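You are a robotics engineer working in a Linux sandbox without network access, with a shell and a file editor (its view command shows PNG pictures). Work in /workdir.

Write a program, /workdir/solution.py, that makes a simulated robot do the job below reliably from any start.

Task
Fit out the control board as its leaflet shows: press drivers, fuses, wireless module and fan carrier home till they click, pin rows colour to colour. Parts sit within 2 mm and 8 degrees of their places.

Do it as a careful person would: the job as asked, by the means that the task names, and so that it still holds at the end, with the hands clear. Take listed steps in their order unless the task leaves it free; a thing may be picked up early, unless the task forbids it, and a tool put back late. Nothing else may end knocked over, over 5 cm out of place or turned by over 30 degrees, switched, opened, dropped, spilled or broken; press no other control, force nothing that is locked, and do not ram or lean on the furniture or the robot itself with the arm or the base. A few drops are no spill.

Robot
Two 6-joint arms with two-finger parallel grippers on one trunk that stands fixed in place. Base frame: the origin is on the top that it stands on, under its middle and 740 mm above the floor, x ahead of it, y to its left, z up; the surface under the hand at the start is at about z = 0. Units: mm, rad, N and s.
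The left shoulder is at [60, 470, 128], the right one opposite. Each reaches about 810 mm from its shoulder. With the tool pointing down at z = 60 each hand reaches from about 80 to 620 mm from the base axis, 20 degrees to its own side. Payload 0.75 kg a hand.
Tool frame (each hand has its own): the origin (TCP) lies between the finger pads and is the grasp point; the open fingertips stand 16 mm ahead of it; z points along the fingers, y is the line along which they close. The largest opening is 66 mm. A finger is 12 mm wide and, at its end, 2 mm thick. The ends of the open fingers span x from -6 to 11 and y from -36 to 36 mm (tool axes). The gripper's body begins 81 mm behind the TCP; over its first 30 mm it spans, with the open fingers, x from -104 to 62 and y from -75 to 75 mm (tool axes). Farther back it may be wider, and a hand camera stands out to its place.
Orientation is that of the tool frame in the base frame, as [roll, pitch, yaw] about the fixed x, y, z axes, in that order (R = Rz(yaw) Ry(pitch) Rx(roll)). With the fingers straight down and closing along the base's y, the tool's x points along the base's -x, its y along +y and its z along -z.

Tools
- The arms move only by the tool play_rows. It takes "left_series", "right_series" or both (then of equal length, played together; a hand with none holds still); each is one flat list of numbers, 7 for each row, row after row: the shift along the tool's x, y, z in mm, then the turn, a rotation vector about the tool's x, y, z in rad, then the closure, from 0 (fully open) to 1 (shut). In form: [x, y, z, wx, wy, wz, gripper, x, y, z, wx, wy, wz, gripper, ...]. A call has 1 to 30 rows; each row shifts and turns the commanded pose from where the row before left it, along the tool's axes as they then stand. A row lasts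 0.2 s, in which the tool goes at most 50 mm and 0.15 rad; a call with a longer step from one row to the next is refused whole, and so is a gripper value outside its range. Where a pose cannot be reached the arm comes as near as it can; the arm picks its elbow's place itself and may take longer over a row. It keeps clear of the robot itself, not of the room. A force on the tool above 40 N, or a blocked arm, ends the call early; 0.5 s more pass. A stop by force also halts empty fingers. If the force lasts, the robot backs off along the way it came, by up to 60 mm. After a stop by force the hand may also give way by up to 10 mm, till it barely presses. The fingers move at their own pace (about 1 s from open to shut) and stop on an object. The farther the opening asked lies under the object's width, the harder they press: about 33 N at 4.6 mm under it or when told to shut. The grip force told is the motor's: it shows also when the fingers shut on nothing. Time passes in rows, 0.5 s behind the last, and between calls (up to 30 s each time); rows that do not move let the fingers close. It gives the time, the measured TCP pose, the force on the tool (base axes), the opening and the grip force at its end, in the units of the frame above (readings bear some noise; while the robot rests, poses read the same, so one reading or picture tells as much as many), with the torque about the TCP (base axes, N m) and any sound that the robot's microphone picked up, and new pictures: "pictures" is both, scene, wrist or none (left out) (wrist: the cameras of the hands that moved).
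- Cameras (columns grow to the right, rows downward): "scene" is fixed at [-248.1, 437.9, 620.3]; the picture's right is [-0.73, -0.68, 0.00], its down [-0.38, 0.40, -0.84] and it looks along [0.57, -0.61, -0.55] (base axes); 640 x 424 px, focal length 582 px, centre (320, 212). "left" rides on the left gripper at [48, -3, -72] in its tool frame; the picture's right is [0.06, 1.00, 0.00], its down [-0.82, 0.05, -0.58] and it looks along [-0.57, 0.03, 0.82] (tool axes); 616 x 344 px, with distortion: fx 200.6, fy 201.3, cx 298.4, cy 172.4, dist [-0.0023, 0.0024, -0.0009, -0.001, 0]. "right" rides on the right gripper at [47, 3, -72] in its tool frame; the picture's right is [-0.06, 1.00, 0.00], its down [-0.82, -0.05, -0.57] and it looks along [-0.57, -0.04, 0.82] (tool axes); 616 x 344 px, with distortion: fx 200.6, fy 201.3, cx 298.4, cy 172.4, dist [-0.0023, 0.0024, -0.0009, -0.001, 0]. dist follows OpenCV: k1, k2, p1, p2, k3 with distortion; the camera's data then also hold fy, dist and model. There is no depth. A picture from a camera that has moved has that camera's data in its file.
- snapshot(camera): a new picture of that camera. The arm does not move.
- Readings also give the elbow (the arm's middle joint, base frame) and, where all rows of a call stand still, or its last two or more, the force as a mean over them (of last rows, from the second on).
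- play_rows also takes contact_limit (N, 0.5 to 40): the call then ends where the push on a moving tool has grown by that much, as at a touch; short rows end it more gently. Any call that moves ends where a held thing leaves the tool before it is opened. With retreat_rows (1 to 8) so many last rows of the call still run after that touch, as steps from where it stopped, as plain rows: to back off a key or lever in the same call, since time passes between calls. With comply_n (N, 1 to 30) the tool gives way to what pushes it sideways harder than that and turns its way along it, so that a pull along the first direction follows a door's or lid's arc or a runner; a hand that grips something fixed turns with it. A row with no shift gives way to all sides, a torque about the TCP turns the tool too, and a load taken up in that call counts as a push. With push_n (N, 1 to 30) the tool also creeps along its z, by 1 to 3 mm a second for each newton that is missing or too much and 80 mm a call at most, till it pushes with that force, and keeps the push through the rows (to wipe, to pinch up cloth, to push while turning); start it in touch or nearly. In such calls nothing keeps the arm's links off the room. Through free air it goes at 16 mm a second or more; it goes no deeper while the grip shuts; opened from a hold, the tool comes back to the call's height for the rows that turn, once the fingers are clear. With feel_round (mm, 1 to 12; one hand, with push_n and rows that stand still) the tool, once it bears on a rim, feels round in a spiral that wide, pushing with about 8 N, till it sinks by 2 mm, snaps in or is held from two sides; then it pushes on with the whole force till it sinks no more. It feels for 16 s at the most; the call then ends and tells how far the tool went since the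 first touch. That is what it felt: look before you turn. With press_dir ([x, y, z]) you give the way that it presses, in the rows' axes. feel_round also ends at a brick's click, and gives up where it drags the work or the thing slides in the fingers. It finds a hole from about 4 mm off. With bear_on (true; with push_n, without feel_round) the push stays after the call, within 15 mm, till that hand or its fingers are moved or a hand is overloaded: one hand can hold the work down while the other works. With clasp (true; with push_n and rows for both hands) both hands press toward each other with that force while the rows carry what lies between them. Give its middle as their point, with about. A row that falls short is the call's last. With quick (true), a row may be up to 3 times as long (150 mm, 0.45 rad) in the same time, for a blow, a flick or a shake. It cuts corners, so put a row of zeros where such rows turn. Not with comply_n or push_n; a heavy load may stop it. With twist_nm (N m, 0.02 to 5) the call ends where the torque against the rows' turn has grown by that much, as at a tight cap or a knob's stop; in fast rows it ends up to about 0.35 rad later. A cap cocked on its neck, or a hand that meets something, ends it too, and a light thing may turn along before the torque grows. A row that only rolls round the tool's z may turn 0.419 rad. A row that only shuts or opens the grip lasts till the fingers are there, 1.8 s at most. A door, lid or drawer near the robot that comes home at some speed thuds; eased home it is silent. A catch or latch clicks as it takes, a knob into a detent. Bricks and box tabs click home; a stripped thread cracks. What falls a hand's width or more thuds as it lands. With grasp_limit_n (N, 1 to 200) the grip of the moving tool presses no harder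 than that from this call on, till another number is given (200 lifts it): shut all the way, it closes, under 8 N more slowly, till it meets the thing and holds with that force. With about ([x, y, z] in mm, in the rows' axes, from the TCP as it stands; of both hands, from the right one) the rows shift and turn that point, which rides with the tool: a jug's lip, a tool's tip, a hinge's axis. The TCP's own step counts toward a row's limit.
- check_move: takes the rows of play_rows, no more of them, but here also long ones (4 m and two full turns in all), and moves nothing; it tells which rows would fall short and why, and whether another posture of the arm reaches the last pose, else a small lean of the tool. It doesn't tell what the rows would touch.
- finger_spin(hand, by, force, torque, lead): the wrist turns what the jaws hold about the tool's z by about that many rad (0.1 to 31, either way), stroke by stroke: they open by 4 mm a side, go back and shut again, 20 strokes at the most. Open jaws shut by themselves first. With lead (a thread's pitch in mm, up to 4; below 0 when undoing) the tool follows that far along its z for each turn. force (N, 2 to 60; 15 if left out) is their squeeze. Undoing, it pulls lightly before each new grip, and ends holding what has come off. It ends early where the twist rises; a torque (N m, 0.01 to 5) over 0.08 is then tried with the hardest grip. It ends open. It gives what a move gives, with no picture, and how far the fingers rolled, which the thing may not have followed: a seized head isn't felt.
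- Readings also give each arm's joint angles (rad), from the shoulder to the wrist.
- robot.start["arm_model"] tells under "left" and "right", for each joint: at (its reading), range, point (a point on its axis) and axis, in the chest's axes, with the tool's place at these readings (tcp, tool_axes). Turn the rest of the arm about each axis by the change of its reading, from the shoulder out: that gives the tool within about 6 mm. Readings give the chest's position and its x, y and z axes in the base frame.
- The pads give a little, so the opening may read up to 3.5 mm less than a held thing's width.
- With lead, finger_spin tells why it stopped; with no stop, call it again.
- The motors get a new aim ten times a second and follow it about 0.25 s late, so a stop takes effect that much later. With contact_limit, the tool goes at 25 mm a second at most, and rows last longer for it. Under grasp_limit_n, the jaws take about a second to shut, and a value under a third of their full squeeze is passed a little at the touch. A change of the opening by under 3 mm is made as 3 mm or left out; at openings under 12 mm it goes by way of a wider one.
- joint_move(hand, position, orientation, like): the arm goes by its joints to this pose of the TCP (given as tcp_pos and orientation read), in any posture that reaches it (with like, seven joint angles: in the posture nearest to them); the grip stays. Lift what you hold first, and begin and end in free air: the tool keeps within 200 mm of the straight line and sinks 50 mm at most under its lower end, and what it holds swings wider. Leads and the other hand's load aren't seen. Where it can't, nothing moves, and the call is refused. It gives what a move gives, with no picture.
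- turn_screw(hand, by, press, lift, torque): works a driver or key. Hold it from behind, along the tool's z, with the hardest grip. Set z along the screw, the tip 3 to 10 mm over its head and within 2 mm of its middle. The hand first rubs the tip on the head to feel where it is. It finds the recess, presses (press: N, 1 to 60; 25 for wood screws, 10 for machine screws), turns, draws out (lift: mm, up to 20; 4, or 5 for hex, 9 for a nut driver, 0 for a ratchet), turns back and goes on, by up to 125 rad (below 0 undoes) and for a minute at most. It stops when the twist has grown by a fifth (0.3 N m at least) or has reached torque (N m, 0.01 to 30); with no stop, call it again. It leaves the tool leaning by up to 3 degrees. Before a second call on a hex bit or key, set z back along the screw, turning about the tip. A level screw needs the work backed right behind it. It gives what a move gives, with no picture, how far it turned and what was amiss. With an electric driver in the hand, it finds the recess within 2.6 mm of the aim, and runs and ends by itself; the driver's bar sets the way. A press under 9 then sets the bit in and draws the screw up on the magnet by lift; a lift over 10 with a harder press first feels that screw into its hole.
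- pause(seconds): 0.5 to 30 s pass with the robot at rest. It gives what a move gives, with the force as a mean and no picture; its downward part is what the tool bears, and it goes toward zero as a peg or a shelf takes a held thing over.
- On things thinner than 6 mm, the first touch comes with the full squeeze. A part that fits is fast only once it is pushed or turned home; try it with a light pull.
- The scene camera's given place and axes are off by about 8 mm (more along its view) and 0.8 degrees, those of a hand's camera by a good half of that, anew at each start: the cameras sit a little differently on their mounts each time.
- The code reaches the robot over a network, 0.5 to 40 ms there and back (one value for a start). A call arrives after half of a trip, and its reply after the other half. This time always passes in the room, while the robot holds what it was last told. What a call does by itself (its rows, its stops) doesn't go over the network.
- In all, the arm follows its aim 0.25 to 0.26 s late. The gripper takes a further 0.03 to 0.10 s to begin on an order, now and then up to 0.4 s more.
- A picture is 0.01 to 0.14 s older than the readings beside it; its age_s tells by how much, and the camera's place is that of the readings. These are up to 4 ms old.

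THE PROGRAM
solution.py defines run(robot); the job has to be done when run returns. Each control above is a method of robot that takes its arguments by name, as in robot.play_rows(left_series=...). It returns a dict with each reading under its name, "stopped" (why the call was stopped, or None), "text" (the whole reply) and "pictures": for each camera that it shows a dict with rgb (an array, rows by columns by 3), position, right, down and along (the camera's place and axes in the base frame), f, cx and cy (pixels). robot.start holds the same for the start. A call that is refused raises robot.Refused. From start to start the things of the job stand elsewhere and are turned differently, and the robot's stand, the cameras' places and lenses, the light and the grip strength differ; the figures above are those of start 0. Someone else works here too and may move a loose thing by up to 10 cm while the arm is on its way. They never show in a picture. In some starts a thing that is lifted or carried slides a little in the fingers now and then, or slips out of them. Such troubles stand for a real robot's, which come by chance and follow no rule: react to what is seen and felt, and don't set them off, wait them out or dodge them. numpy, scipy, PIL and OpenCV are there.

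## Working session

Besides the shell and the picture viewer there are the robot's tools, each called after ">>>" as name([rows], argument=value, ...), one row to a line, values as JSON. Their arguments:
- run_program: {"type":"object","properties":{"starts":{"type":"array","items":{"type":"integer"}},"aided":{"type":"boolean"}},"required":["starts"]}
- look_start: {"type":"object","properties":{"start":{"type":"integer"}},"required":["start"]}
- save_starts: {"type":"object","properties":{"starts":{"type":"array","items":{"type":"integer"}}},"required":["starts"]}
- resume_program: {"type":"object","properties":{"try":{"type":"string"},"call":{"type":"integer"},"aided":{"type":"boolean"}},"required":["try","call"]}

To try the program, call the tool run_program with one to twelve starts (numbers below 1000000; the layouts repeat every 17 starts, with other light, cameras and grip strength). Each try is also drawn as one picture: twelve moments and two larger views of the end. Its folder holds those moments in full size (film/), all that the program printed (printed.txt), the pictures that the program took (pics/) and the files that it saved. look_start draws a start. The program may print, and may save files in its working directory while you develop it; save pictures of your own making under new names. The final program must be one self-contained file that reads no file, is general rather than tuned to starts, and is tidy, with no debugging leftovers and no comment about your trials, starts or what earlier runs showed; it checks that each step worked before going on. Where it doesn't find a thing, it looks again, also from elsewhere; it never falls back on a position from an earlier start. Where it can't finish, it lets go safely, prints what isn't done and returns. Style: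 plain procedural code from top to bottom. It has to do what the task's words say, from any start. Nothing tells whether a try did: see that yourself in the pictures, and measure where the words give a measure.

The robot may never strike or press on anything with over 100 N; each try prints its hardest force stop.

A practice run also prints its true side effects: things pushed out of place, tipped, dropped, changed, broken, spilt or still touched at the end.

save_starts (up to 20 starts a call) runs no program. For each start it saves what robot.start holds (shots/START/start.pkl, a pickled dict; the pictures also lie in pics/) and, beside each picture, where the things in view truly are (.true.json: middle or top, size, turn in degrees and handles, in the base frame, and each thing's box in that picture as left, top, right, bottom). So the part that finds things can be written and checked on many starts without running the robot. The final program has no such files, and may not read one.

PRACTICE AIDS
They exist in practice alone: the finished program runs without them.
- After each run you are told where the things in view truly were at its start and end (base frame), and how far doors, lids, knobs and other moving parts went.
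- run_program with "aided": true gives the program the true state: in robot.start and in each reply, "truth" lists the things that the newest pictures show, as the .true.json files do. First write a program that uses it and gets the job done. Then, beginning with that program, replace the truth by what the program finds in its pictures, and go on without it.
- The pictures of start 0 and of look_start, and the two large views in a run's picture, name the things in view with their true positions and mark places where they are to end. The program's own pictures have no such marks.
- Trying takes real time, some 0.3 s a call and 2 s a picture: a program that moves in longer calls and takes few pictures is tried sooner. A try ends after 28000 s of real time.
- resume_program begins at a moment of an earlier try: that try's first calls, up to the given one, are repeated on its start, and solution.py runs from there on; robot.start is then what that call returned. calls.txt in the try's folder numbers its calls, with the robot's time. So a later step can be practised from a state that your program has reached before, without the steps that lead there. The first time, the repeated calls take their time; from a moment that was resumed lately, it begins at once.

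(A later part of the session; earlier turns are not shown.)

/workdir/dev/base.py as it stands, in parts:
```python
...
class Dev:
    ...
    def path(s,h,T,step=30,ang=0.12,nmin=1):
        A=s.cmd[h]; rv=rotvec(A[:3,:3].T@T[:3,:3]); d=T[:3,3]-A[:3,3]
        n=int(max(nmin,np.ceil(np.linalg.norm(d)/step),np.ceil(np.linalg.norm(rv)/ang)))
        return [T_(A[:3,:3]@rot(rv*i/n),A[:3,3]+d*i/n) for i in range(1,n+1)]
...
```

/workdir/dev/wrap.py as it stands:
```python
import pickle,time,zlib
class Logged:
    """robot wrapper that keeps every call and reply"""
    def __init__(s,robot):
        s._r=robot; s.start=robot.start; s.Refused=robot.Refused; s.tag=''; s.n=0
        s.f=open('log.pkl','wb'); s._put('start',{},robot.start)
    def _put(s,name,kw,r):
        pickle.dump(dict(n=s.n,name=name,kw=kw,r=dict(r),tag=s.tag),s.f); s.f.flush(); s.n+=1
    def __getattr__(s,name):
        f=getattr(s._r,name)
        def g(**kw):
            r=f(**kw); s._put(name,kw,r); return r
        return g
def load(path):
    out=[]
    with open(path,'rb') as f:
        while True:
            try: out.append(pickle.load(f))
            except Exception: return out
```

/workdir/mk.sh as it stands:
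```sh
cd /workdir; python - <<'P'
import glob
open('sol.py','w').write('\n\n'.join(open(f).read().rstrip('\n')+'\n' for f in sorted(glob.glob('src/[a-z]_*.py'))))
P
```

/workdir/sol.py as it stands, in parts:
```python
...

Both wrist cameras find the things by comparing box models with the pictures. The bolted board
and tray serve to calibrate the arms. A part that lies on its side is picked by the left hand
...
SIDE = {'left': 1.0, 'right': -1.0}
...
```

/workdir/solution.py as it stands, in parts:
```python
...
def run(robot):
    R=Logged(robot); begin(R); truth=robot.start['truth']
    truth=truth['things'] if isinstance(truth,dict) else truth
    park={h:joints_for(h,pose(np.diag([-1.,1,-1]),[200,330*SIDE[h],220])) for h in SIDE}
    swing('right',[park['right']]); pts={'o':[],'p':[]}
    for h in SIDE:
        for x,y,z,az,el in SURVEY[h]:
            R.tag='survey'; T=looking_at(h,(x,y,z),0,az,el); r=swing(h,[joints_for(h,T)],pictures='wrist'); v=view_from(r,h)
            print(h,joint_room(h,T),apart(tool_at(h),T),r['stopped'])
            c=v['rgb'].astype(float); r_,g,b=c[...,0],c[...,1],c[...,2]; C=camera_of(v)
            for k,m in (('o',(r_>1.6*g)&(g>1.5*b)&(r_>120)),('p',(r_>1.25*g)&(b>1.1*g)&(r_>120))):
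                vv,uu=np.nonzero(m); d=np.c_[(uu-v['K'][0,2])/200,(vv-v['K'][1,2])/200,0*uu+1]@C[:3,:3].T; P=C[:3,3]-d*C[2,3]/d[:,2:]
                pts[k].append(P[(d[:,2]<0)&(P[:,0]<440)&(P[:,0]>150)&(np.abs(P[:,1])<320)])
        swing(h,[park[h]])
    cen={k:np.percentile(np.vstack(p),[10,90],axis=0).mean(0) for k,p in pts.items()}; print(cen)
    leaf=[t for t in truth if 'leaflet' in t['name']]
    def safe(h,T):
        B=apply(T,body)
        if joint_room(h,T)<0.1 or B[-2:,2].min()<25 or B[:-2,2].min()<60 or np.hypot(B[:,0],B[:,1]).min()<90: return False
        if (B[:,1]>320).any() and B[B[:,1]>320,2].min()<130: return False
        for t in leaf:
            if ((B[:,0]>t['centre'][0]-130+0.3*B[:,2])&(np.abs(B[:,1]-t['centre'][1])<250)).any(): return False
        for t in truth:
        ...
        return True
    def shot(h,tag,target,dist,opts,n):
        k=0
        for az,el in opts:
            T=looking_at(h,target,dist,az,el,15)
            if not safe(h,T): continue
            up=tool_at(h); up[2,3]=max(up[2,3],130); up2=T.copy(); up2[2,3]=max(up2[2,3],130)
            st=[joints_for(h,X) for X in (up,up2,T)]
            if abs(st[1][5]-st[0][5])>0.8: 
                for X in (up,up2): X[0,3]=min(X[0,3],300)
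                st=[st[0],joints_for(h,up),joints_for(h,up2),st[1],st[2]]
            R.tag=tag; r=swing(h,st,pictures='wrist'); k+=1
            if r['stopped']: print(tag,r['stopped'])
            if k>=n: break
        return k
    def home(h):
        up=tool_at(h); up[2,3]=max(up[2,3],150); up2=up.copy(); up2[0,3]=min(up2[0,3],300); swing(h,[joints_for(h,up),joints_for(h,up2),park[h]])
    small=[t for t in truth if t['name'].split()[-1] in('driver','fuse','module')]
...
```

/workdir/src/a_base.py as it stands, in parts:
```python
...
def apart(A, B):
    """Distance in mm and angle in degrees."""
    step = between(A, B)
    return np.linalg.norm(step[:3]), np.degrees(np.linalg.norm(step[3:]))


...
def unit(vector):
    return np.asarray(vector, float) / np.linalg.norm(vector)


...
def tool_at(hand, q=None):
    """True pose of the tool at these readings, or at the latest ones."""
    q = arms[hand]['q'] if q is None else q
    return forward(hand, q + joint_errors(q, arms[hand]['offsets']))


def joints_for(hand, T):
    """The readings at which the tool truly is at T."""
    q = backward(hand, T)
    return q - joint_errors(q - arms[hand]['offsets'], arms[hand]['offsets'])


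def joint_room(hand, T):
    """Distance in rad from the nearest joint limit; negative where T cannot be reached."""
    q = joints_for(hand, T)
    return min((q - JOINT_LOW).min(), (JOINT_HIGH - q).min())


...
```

```bash
cd /workdir; python - <<'E'
import sys; sys.path[:0]=['/workdir','/workdir/dev']
from wrap import load
import numpy as np
np.set_printoptions(precision=2,suppress=True,linewidth=150)
L=load('runs/007_start3/log.pkl')
print(L[32]['r']['left_joint angles'],L[32]['r']['time'])
e=L[33]; print(e['r']['text']); print(np.reshape(e['kw']['left_series'],(-1,7)))
E
```

```text
[1.031, 0.935, 0.0, 0.63, -0.012, 1.744, -0.016] 119.7
time: 120.7
left_tcp_pos: [338.9, 9.9, 140.9]
left_orientation: [3.128, -0.149, 2.101]
left_force: [-5.2, 9.5, -0.9]
left_moment: [-0.28, -0.07, 0.03]
left_finger_gap: 66.0
left_gripper_force: 0.1
left_joint angles: [1.031, 0.976, 0.0, 0.284, -0.017, 2.03, -0.017]
left_elbow: [205.0, 228.1, 246.9]
left hand out of reach, approached as far as the arm can: row 2 (row 2: the arm is stretched; short by 11.0 mm and 0.0 rad)
right_tcp_pos: [196.2, -333.7, 221.5]
right_orientation: [3.126, 0.005, 3.131]
right_force: [0.7, 0.1, -0.2]
right_moment: [-0.01, 0.0, -0.01]
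right_finger_gap: 66.0
right_gripper_force: 0.2
right_joint angles: [0.777, -0.565, 0.0, 2.11, 0.009, 1.581, 0.787]
right_elbow: [-18.9, -547.1, 413.0]
left joints allow a turn about the tool's z of: [2.967, -2.967]
chest position: [0.0, 0.0, 128.0]
chest axes: [[1.0, 0.0, 0.0], [0.0, 1.0, 0.0], [0.0, 0.0, 1.0]]
[[  4.25  -0.   -33.35  -0.01   0.02   0.     0.  ]
 [ 14.46  -0.2  -29.61  -0.     0.02  -0.     0.  ]
 [ 10.72 -35.39  -2.56   0.    -0.    -0.     0.  ]
 [ 23.35  16.91 -25.05   0.01  -0.02  -0.1    0.  ]
 [ 25.8   18.26 -21.16   0.01  -0.02  -0.1    0.  ]
 [ 27.7   19.85 -16.89   0.01  -0.02  -0.1    0.  ]
 [ 29.    21.58 -12.3    0.01  -0.02  -0.11   0.  ]
 [ 29.68  23.34  -7.44   0.01  -0.02  -0.11   0.  ]
 [ 29.71  25.02  -2.4    0.01  -0.01  -0.11   0.  ]
 [ 29.13  26.52   2.76   0.01  -0.01  -0.11   0.  ]
 [ 27.95  27.72   7.96   0.01  -0.01  -0.11   0.  ]
 [ 26.23  28.55  13.13   0.01  -0.01  -0.11   0.  ]
 [ 24.05  28.9   18.18   0.01  -0.01  -0.11   0.  ]
 [  0.     0.     0.     0.     0.     0.     0.  ]]
```

```bash
cd /workdir; python - <<'E'
s=open('solution.py').read()
s=s.replace("    def shot(","""    def lift(h,T,z):
        T=T.copy(); T[2,3]=max(T[2,3],z); d=unit([60-T[0,3],470*SIDE[h]-T[1,3],0])
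        for i in range(12):
            if joints_for(h,T)[2]>0.4: break
            T[:3,3]+=8*d
        return T
    def shot(""")
s=s.replace("up=tool_at(h); up[2,3]=max(up[2,3],130); up2=T.copy(); up2[2,3]=max(up2[2,3],130)","up=lift(h,tool_at(h),130); up2=lift(h,T,130)")
s=s.replace("up=tool_at(h); up[2,3]=max(up[2,3],150);","up=lift(h,tool_at(h),150);")
s=s.replace("            print(h,joint_room(h,T),apart(tool_at(h),T),r['stopped'])\n","").replace("; print(cen)","")
open('solution.py','w').write(s)
E
cp solution.py dev/collect1.py
```

```text
(no output)
```

>>> run_program(starts=[4,5,6,8,9,13,14,16], aided=true)

```text
start 4: the program ran to its end; ended at 165 s after 43 calls; force stops 0; side effects: none; picture: runs/008_start4/film.png
truly, at the start (base frame, mm): blue motor driver middle [224.0, 124.0, 7.0], turned -169.0 degrees; blue motor driver middle [211.0, -82.0, 7.0], turned -87.0 degrees; blue motor driver middle [301.0, -241.0, 10.0], turned -63.0 degrees; gold motor driver middle [420.0, -204.0, 7.0], turned 97.0 degrees; red fuse middle [391.0, -65.0, 4.0], turned 91.0 degrees; yellow fuse middle [383.0, -8.0, 3.0], turned -173.0 degrees; wireless module middle [431.0, 216.0, 7.0], turned -149.0 degrees; fan carrier middle [158.0, -245.0, 24.0], turned 113.0 degrees; spare gear middle [331.0, 284.0, 25.0], turned -90.0 degrees; board leaflet middle [601.0, -43.0, 133.0], turned -93.0 degrees; cover nut middle [331.0, 428.0, 97.0], turned -90.0 degrees; stripped gear middle [331.0, 463.0, 68.0], turned -84.0 degrees; extruder cover middle [331.0, 474.0, 85.0], turned -90.0 degrees; cover nut middle [331.0, 518.0, 97.0], turned -90.0 degrees
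truly, at the end (base frame, mm): blue motor driver middle [224.0, 124.0, 7.0], turned -169.0 degrees; blue motor driver middle [211.0, -82.0, 7.0], turned -87.0 degrees; blue motor driver middle [301.0, -241.0, 10.0], turned -63.0 degrees; gold motor driver middle [420.0, -204.0, 7.0], turned 97.0 degrees; red fuse middle [391.0, -65.0, 4.0], turned 91.0 degrees; yellow fuse middle [383.0, -8.0, 3.0], turned -173.0 degrees; wireless module middle [431.0, 216.0, 7.0], turned -149.0 degrees; fan carrier middle [158.0, -245.0, 24.0], turned 113.0 degrees; extruder cover middle [331.0, 474.0, 85.0], turned -90.0 degrees; stripped gear middle [331.0, 463.0, 68.0], turned -84.0 degrees; spare gear middle [331.0, 284.0, 25.0], turned -90.0 degrees; cover nut middle [331.0, 518.0, 97.0], turned -90.0 degrees

start 5: the program ran to its end; ended at 160 s after 43 calls; force stops 0; side effects: none; picture: runs/008_start5/film.png
truly, at the start (base frame, mm): blue motor driver middle [350.0, -179.0, 7.0], turned -157.0 degrees; blue motor driver middle [173.0, 37.0, 7.0], turned -46.0 degrees; blue motor driver middle [234.0, -213.0, 11.0], turned 134.0 degrees; gold motor driver middle [350.0, -24.0, 7.0], turned 121.0 degrees; red fuse middle [397.0, -123.0, 3.0], turned -89.0 degrees; yellow fuse middle [154.0, -166.0, 3.0], turned 91.0 degrees; wireless module middle [392.0, 210.0, 7.0], turned -77.0 degrees; fan carrier middle [290.0, -353.0, 24.0], turned 30.0 degrees; board leaflet middle [546.0, -166.0, 133.0], turned -84.0 degrees; spare gear middle [281.0, 284.0, 25.0], turned -90.0 degrees
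truly, at the end (base frame, mm): blue motor driver middle [350.0, -179.0, 7.0], turned -157.0 degrees; blue motor driver middle [173.0, 37.0, 7.0], turned -46.0 degrees; blue motor driver middle [234.0, -213.0, 11.0], turned 134.0 degrees; gold motor driver middle [350.0, -24.0, 7.0], turned 121.0 degrees; red fuse middle [397.0, -123.0, 3.0], turned -89.0 degrees; yellow fuse middle [154.0, -166.0, 3.0], turned 91.0 degrees; wireless module middle [392.0, 210.0, 7.0], turned -77.0 degrees; fan carrier middle [290.0, -353.0, 24.0], turned 30.0 degrees; spare gear middle [281.0, 284.0, 25.0], turned -90.0 degrees; board leaflet middle [546.0, -166.0, 133.0], turned -84.0 degrees; extruder leaflet middle [585.0, 474.0, 133.0], turned -90.0 degrees

start 6: the program ran to its end; ended at 159 s after 41 calls; force stops 0; side effects: none; picture: runs/008_start6/film.png
truly, at the start (base frame, mm): blue motor driver middle [251.0, 3.0, 7.0], turned -107.0 degrees; blue motor driver middle [195.0, -98.0, 7.0], turned 139.0 degrees; blue motor driver middle [449.0, 103.0, 7.0], turned -29.0 degrees; gold motor driver middle [425.0, -14.0, 7.0], turned -63.0 degrees; red fuse middle [277.0, 92.0, 4.0], turned -104.0 degrees; yellow fuse middle [471.0, 56.0, 3.0], turned 70.0 degrees; wireless module middle [432.0, -144.0, 7.0], turned -171.0 degrees; fan carrier middle [270.0, -272.0, 24.0], turned -27.0 degrees; spare gear middle [331.0, 284.0, 25.0], turned -90.0 degrees; board leaflet middle [620.0, -166.0, 133.0], turned -92.0 degrees; stripped gear middle [331.0, 463.0, 68.0], turned -84.0 degrees; extruder cover middle [331.0, 474.0, 85.0], turned -90.0 degrees; cover nut middle [331.0, 518.0, 97.0], turned -90.0 degrees
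truly, at the end (base frame, mm): blue motor driver middle [251.0, 3.0, 7.0], turned -107.0 degrees; blue motor driver middle [198.0, -177.0, 7.0], turned 139.0 degrees; blue motor driver middle [449.0, 103.0, 7.0], turned -29.0 degrees; gold motor driver middle [425.0, -14.0, 7.0], turned -63.0 degrees; red fuse middle [277.0, 92.0, 4.0], turned -104.0 degrees; yellow fuse middle [471.0, 56.0, 3.0], turned 70.0 degrees; wireless module middle [432.0, -144.0, 7.0], turned -171.0 degrees; fan carrier middle [270.0, -272.0, 24.0], turned -27.0 degrees; cover nut middle [331.0, 428.0, 97.0], turned -90.0 degrees; extruder cover middle [331.0, 474.0, 85.0], turned -90.0 degrees; stripped gear middle [331.0, 463.0, 68.0], turned -84.0 degrees; spare gear middle [331.0, 284.0, 25.0], turned -90.0 degrees; cover nut middle [331.0, 518.0, 97.0], turned -90.0 degrees

start 8: the program ran to its end; ended at 191 s after 47 calls; force stops 0; side effects: none; picture: runs/008_start8/film.png
truly, at the start (base frame, mm): blue motor driver middle [312.0, 40.0, 11.0], turned -56.0 degrees; blue motor driver middle [175.0, 244.0, 7.0], turned 86.0 degrees; blue motor driver middle [310.0, -17.0, 8.0], turned -179.0 degrees; gold motor driver middle [425.0, 66.0, 7.0], turned -135.0 degrees; red fuse middle [164.0, -58.0, 3.0], turned -139.0 degrees; yellow fuse middle [396.0, -92.0, 5.0], turned 2.0 degrees; wireless module middle [202.0, -102.0, 7.0], turned -11.0 degrees; fan carrier middle [388.0, -323.0, 24.0], turned -167.0 degrees; spare gear middle [331.0, 284.0, 25.0], turned -90.0 degrees; board leaflet middle [635.0, -106.0, 133.0], turned -90.0 degrees; cover nut middle [331.0, 429.0, 97.0], turned -90.0 degrees; stripped gear middle [331.0, 463.0, 68.0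], turned -84.0 degrees; extruder cover middle [331.0, 474.0, 85.0], turned -90.0 degrees
truly, at the end (base frame, mm): blue motor driver middle [312.0, 40.0, 11.0], turned -56.0 degrees; blue motor driver middle [175.0, 244.0, 7.0], turned 86.0 degrees; blue motor driver middle [310.0, -17.0, 8.0], turned -179.0 degrees; gold motor driver middle [425.0, 66.0, 7.0], turned -135.0 degrees; red fuse middle [164.0, -58.0, 3.0], turned -139.0 degrees; yellow fuse middle [396.0, -92.0, 5.0], turned 2.0 degrees; wireless module middle [202.0, -102.0, 7.0], turned -11.0 degrees; fan carrier middle [388.0, -323.0, 24.0], turned -167.0 degrees; extruder cover middle [331.0, 474.0, 85.0], turned -90.0 degrees; spare gear middle [331.0, 284.0, 25.0], turned -90.0 degrees; cover nut middle [331.0, 519.0, 97.0], turned -90.0 degrees

start 9: the program ran to its end; ended at 138 s after 38 calls; force stops 0; side effects: none; picture: runs/008_start9/film.png
truly, at the start (base frame, mm): blue motor driver middle [421.0, 214.0, 7.0], turned 64.0 degrees; blue motor driver middle [191.0, -95.0, 7.0], turned 8.0 degrees; blue motor driver middle [162.0, 20.0, 7.0], turned 158.0 degrees; gold motor driver middle [293.0, 17.0, 10.0], turned -127.0 degrees; red fuse middle [116.0, 74.0, 3.0], turned 73.0 degrees; yellow fuse middle [217.0, 25.0, 3.0], turned -131.0 degrees; wireless module middle [474.0, 88.0, 7.0], turned 94.0 degrees; fan carrier middle [221.0, -325.0, 24.0], turned -36.0 degrees; board leaflet middle [544.0, -203.0, 133.0], turned -97.0 degrees; spare gear middle [331.0, 284.0, 25.0], turned -90.0 degrees; cover nut middle [331.0, 428.0, 97.0], turned -90.0 degrees; extruder cover middle [331.0, 474.0, 85.0], turned -90.0 degrees; stripped gear middle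 [331.0, 463.0, 68.0], turned -84.0 degrees; cover nut middle [331.0, 518.0, 97.0], turned -90.0 degrees
truly, at the end (base frame, mm): blue motor driver middle [421.0, 214.0, 7.0], turned 64.0 degrees; blue motor driver middle [191.0, -95.0, 7.0], turned 8.0 degrees; blue motor driver middle [162.0, 20.0, 7.0], turned 158.0 degrees; gold motor driver middle [293.0, 17.0, 10.0], turned -127.0 degrees; red fuse middle [116.0, 74.0, 3.0], turned 73.0 degrees; yellow fuse middle [217.0, 25.0, 3.0], turned -131.0 degrees; fan carrier middle [221.0, -325.0, 24.0], turned -36.0 degrees; cover nut middle [331.0, 428.0, 97.0], turned -90.0 degrees; extruder cover middle [331.0, 474.0, 85.0], turned -90.0 degrees; spare gear middle [331.0, 284.0, 25.0], turned -90.0 degrees; stripped gear middle [331.0, 463.0, 68.0], turned -84.0 degrees; cover nut middle [331.0, 518.0, 97.0], turned -90.0 degrees; board leaflet middle [544.0, -203.0, 133.0], turned -97.0 degrees

start 13: the program ran to its end; ended at 155 s after 40 calls; force stops 0; side effects: none; picture: runs/008_start13/film.png
truly, at the start (base frame, mm): blue motor driver middle [99.0, 72.0, 7.0], turned 105.0 degrees; blue motor driver middle [260.0, 31.0, 7.0], turned 168.0 degrees; blue motor driver middle [435.0, -229.0, 7.0], turned -29.0 degrees; gold motor driver middle [259.0, 251.0, 7.0], turned -169.0 degrees; red fuse middle [438.0, 8.0, 3.0], turned -72.0 degrees; yellow fuse middle [219.0, -123.0, 3.0], turned 118.0 degrees; wireless module middle [390.0, 186.0, 9.0], turned -108.0 degrees; fan carrier middle [285.0, -318.0, 24.0], turned 17.0 degrees; spare gear middle [331.0, 284.0, 25.0], turned -90.0 degrees; board leaflet middle [593.0, -142.0, 133.0], turned -92.0 degrees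; cover nut middle [331.0, 428.0, 97.0], turned -90.0 degrees; extruder cover middle [331.0, 474.0, 85.0], turned -90.0 degrees; stripped gear middle [331.0, 463.0, 68.0], turned -84.0 degrees
truly, at the end (base frame, mm): blue motor driver middle [99.0, 72.0, 7.0], turned 105.0 degrees; blue motor driver middle [260.0, 31.0, 7.0], turned 168.0 degrees; blue motor driver middle [435.0, -229.0, 7.0], turned -29.0 degrees; gold motor driver middle [259.0, 251.0, 7.0], turned -169.0 degrees; red fuse middle [438.0, 8.0, 3.0], turned -72.0 degrees; yellow fuse middle [219.0, -123.0, 3.0], turned 118.0 degrees; wireless module middle [390.0, 186.0, 9.0], turned -108.0 degrees; fan carrier middle [285.0, -318.0, 24.0], turned 17.0 degrees; cover nut middle [331.0, 428.0, 97.0], turned -90.0 degrees; extruder cover middle [331.0, 474.0, 85.0], turned -90.0 degrees; spare gear middle [331.0, 284.0, 25.0], turned -90.0 degrees

start 14: the program ran to its end; ended at 149 s after 42 calls; force stops 0; side effects: none; picture: runs/008_start14/film.png
truly, at the start (base frame, mm): blue motor driver middle [266.0, -71.0, 11.0], turned 80.0 degrees; blue motor driver middle [404.0, -138.0, 7.0], turned 44.0 degrees; blue motor driver middle [372.0, -233.0, 7.0], turned 102.0 degrees; gold motor driver middle [286.0, -35.0, 17.0], turned -39.0 degrees; red fuse middle [149.0, -277.0, 3.0], turned -147.0 degrees; yellow fuse middle [379.0, 21.0, 3.0], turned -108.0 degrees; wireless module middle [117.0, -219.0, 7.0], turned 51.0 degrees; fan carrier middle [333.0, -482.0, 24.0], turned -91.0 degrees; extruder leaflet middle [585.0, 374.0, 133.0], turned -90.0 degrees; board leaflet middle [557.0, -237.0, 133.0], turned -84.0 degrees; spare gear middle [281.0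, 184.0, 25.0], turned -90.0 degrees
truly, at the end (base frame, mm): blue motor driver middle [266.0, -71.0, 11.0], turned 80.0 degrees; blue motor driver middle [404.0, -138.0, 7.0], turned 44.0 degrees; blue motor driver middle [372.0, -233.0, 7.0], turned 102.0 degrees; gold motor driver middle [286.0, -35.0, 17.0], turned -39.0 degrees; red fuse middle [149.0, -277.0, 3.0], turned -147.0 degrees; yellow fuse middle [379.0, 21.0, 3.0], turned -108.0 degrees; wireless module middle [117.0, -219.0, 7.0], turned 51.0 degrees; fan carrier middle [333.0, -482.0, 24.0], turned -91.0 degrees; spare gear middle [281.0, 184.0, 25.0], turned -90.0 degrees; board leaflet middle [557.0, -237.0, 133.0], turned -84.0 degrees; extruder leaflet middle [585.0, 374.0, 133.0], turned -90.0 degrees

start 16: the program ran to its end; ended at 178 s after 45 calls; force stops 0; side effects: none; picture: runs/008_start16/film.png
truly, at the start (base frame, mm): blue motor driver middle [38.0, 129.0, 7.0], turned 55.0 degrees; blue motor driver middle [395.0, 241.0, 7.0], turned 172.0 degrees; blue motor driver middle [197.0, 53.0, 7.0], turned -159.0 degrees; gold motor driver middle [449.0, 182.0, 7.0], turned 177.0 degrees; red fuse middle [359.0, -32.0, 3.0], turned 31.0 degrees; yellow fuse middle [368.0, 74.0, 3.0], turned -116.0 degrees; wireless module middle [379.0, -116.0, 7.0], turned -30.0 degrees; fan carrier middle [292.0, -217.0, 24.0], turned -19.0 degrees; board leaflet middle [534.0, -212.0, 133.0], turned -90.0 degrees; spare gear middle [281.0, 234.0, 25.0], turned -90.0 degrees; stripped gear middle [281.0, 413.0, 68.0], turned -84.0 degrees; extruder cover middle [281.0, 424.0, 85.0], turned -90.0 degrees; cover nut middle [281.0, 468.0, 97.0], turned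 -90.0 degrees; extruder leaflet middle [585.0, 424.0, 133.0], turned -90.0 degrees
truly, at the end (base frame, mm): blue motor driver middle [38.0, 129.0, 7.0], turned 55.0 degrees; blue motor driver middle [197.0, 53.0, 7.0], turned -159.0 degrees; gold motor driver middle [449.0, 182.0, 7.0], turned 177.0 degrees; red fuse middle [359.0, -32.0, 3.0], turned 31.0 degrees; yellow fuse middle [368.0, 74.0, 3.0], turned -116.0 degrees; wireless module middle [379.0, -116.0, 7.0], turned -30.0 degrees; fan carrier middle [292.0, -217.0, 24.0], turned -19.0 degrees; cover nut middle [281.0, 378.0, 97.0], turned -90.0 degrees; extruder cover middle [281.0, 424.0, 85.0], turned -90.0 degrees; stripped gear middle [281.0, 413.0, 68.0], turned -84.0 degrees; cover nut middle [281.0, 468.0, 97.0], turned -90.0 degrees; spare gear middle [281.0, 234.0, 25.0], turned -90.0 degrees; board leaflet middle [534.0, -212.0, 133.0], turned -90.0 degrees; extruder leaflet middle [585.0, 424.0, 133.0], turned -90.0 degrees
```

```bash
cd /workdir
cat > dev/sh.py <<'E'
import sys; sys.path[:0]=['/workdir/dev']
from wrap import load
import cv2,numpy as np
# sh.py out cols scale x0,y0,x1,y1 run:sel,sel ...
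out=sys.argv[1]; cols=int(sys.argv[2]); sc=float(sys.argv[3]); x0,y0,x1,y1=map(int,sys.argv[4].split(',')); ims=[]
for a in sys.argv[5:]:
    run,sels=a.split(':'); L=load(f'/workdir/runs/{run}/log.pkl')
    for sel in sels.split(','):
        for e in L:
            if sel==str(e['n']) or sel==e['tag'] or ('-' in sel and sel[0].isdigit() and int(sel.split('-')[0])<=e['n']<=int(sel.split('-')[1])):
                for c,p in (e['r'].get('pictures') or {}).items():
                    im=p['rgb'][::-1,::-1,::-1] if c!='scene' else p['rgb'][:,:,::-1]
                    im=cv2.resize(np.ascontiguousarray(im[y0:y1,x0:x1]),None,fx=sc,fy=sc,interpolation=cv2.INTER_CUBIC if sc>=1 else cv2.INTER_AREA)
                    cv2.putText(im,f"{run[4:].replace('start','s')} {e['n']} {e['tag']} {c[0]}",(4,14),0,0.45,(0,255,255),1); ims.append(im)
h=max(i.shape[0] for i in ims); w=max(i.shape[1] for i in ims)
ims=[cv2.copyMakeBorder(i,0,h-i.shape[0],0,w-i.shape[1],cv2.BORDER_CONSTANT) for i in ims]
while len(ims)%cols: ims.append(np.zeros_like(ims[0]))
cv2.imwrite(out,np.vstack([np.hstack(ims[i:i+cols]) for i in range(0,len(ims),cols)]))
E
python dev/sh.py v/a.png 3 0.9 0,0,616,344 008_start14:survey 008_start16:carrier
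```

```text
(no output)
```

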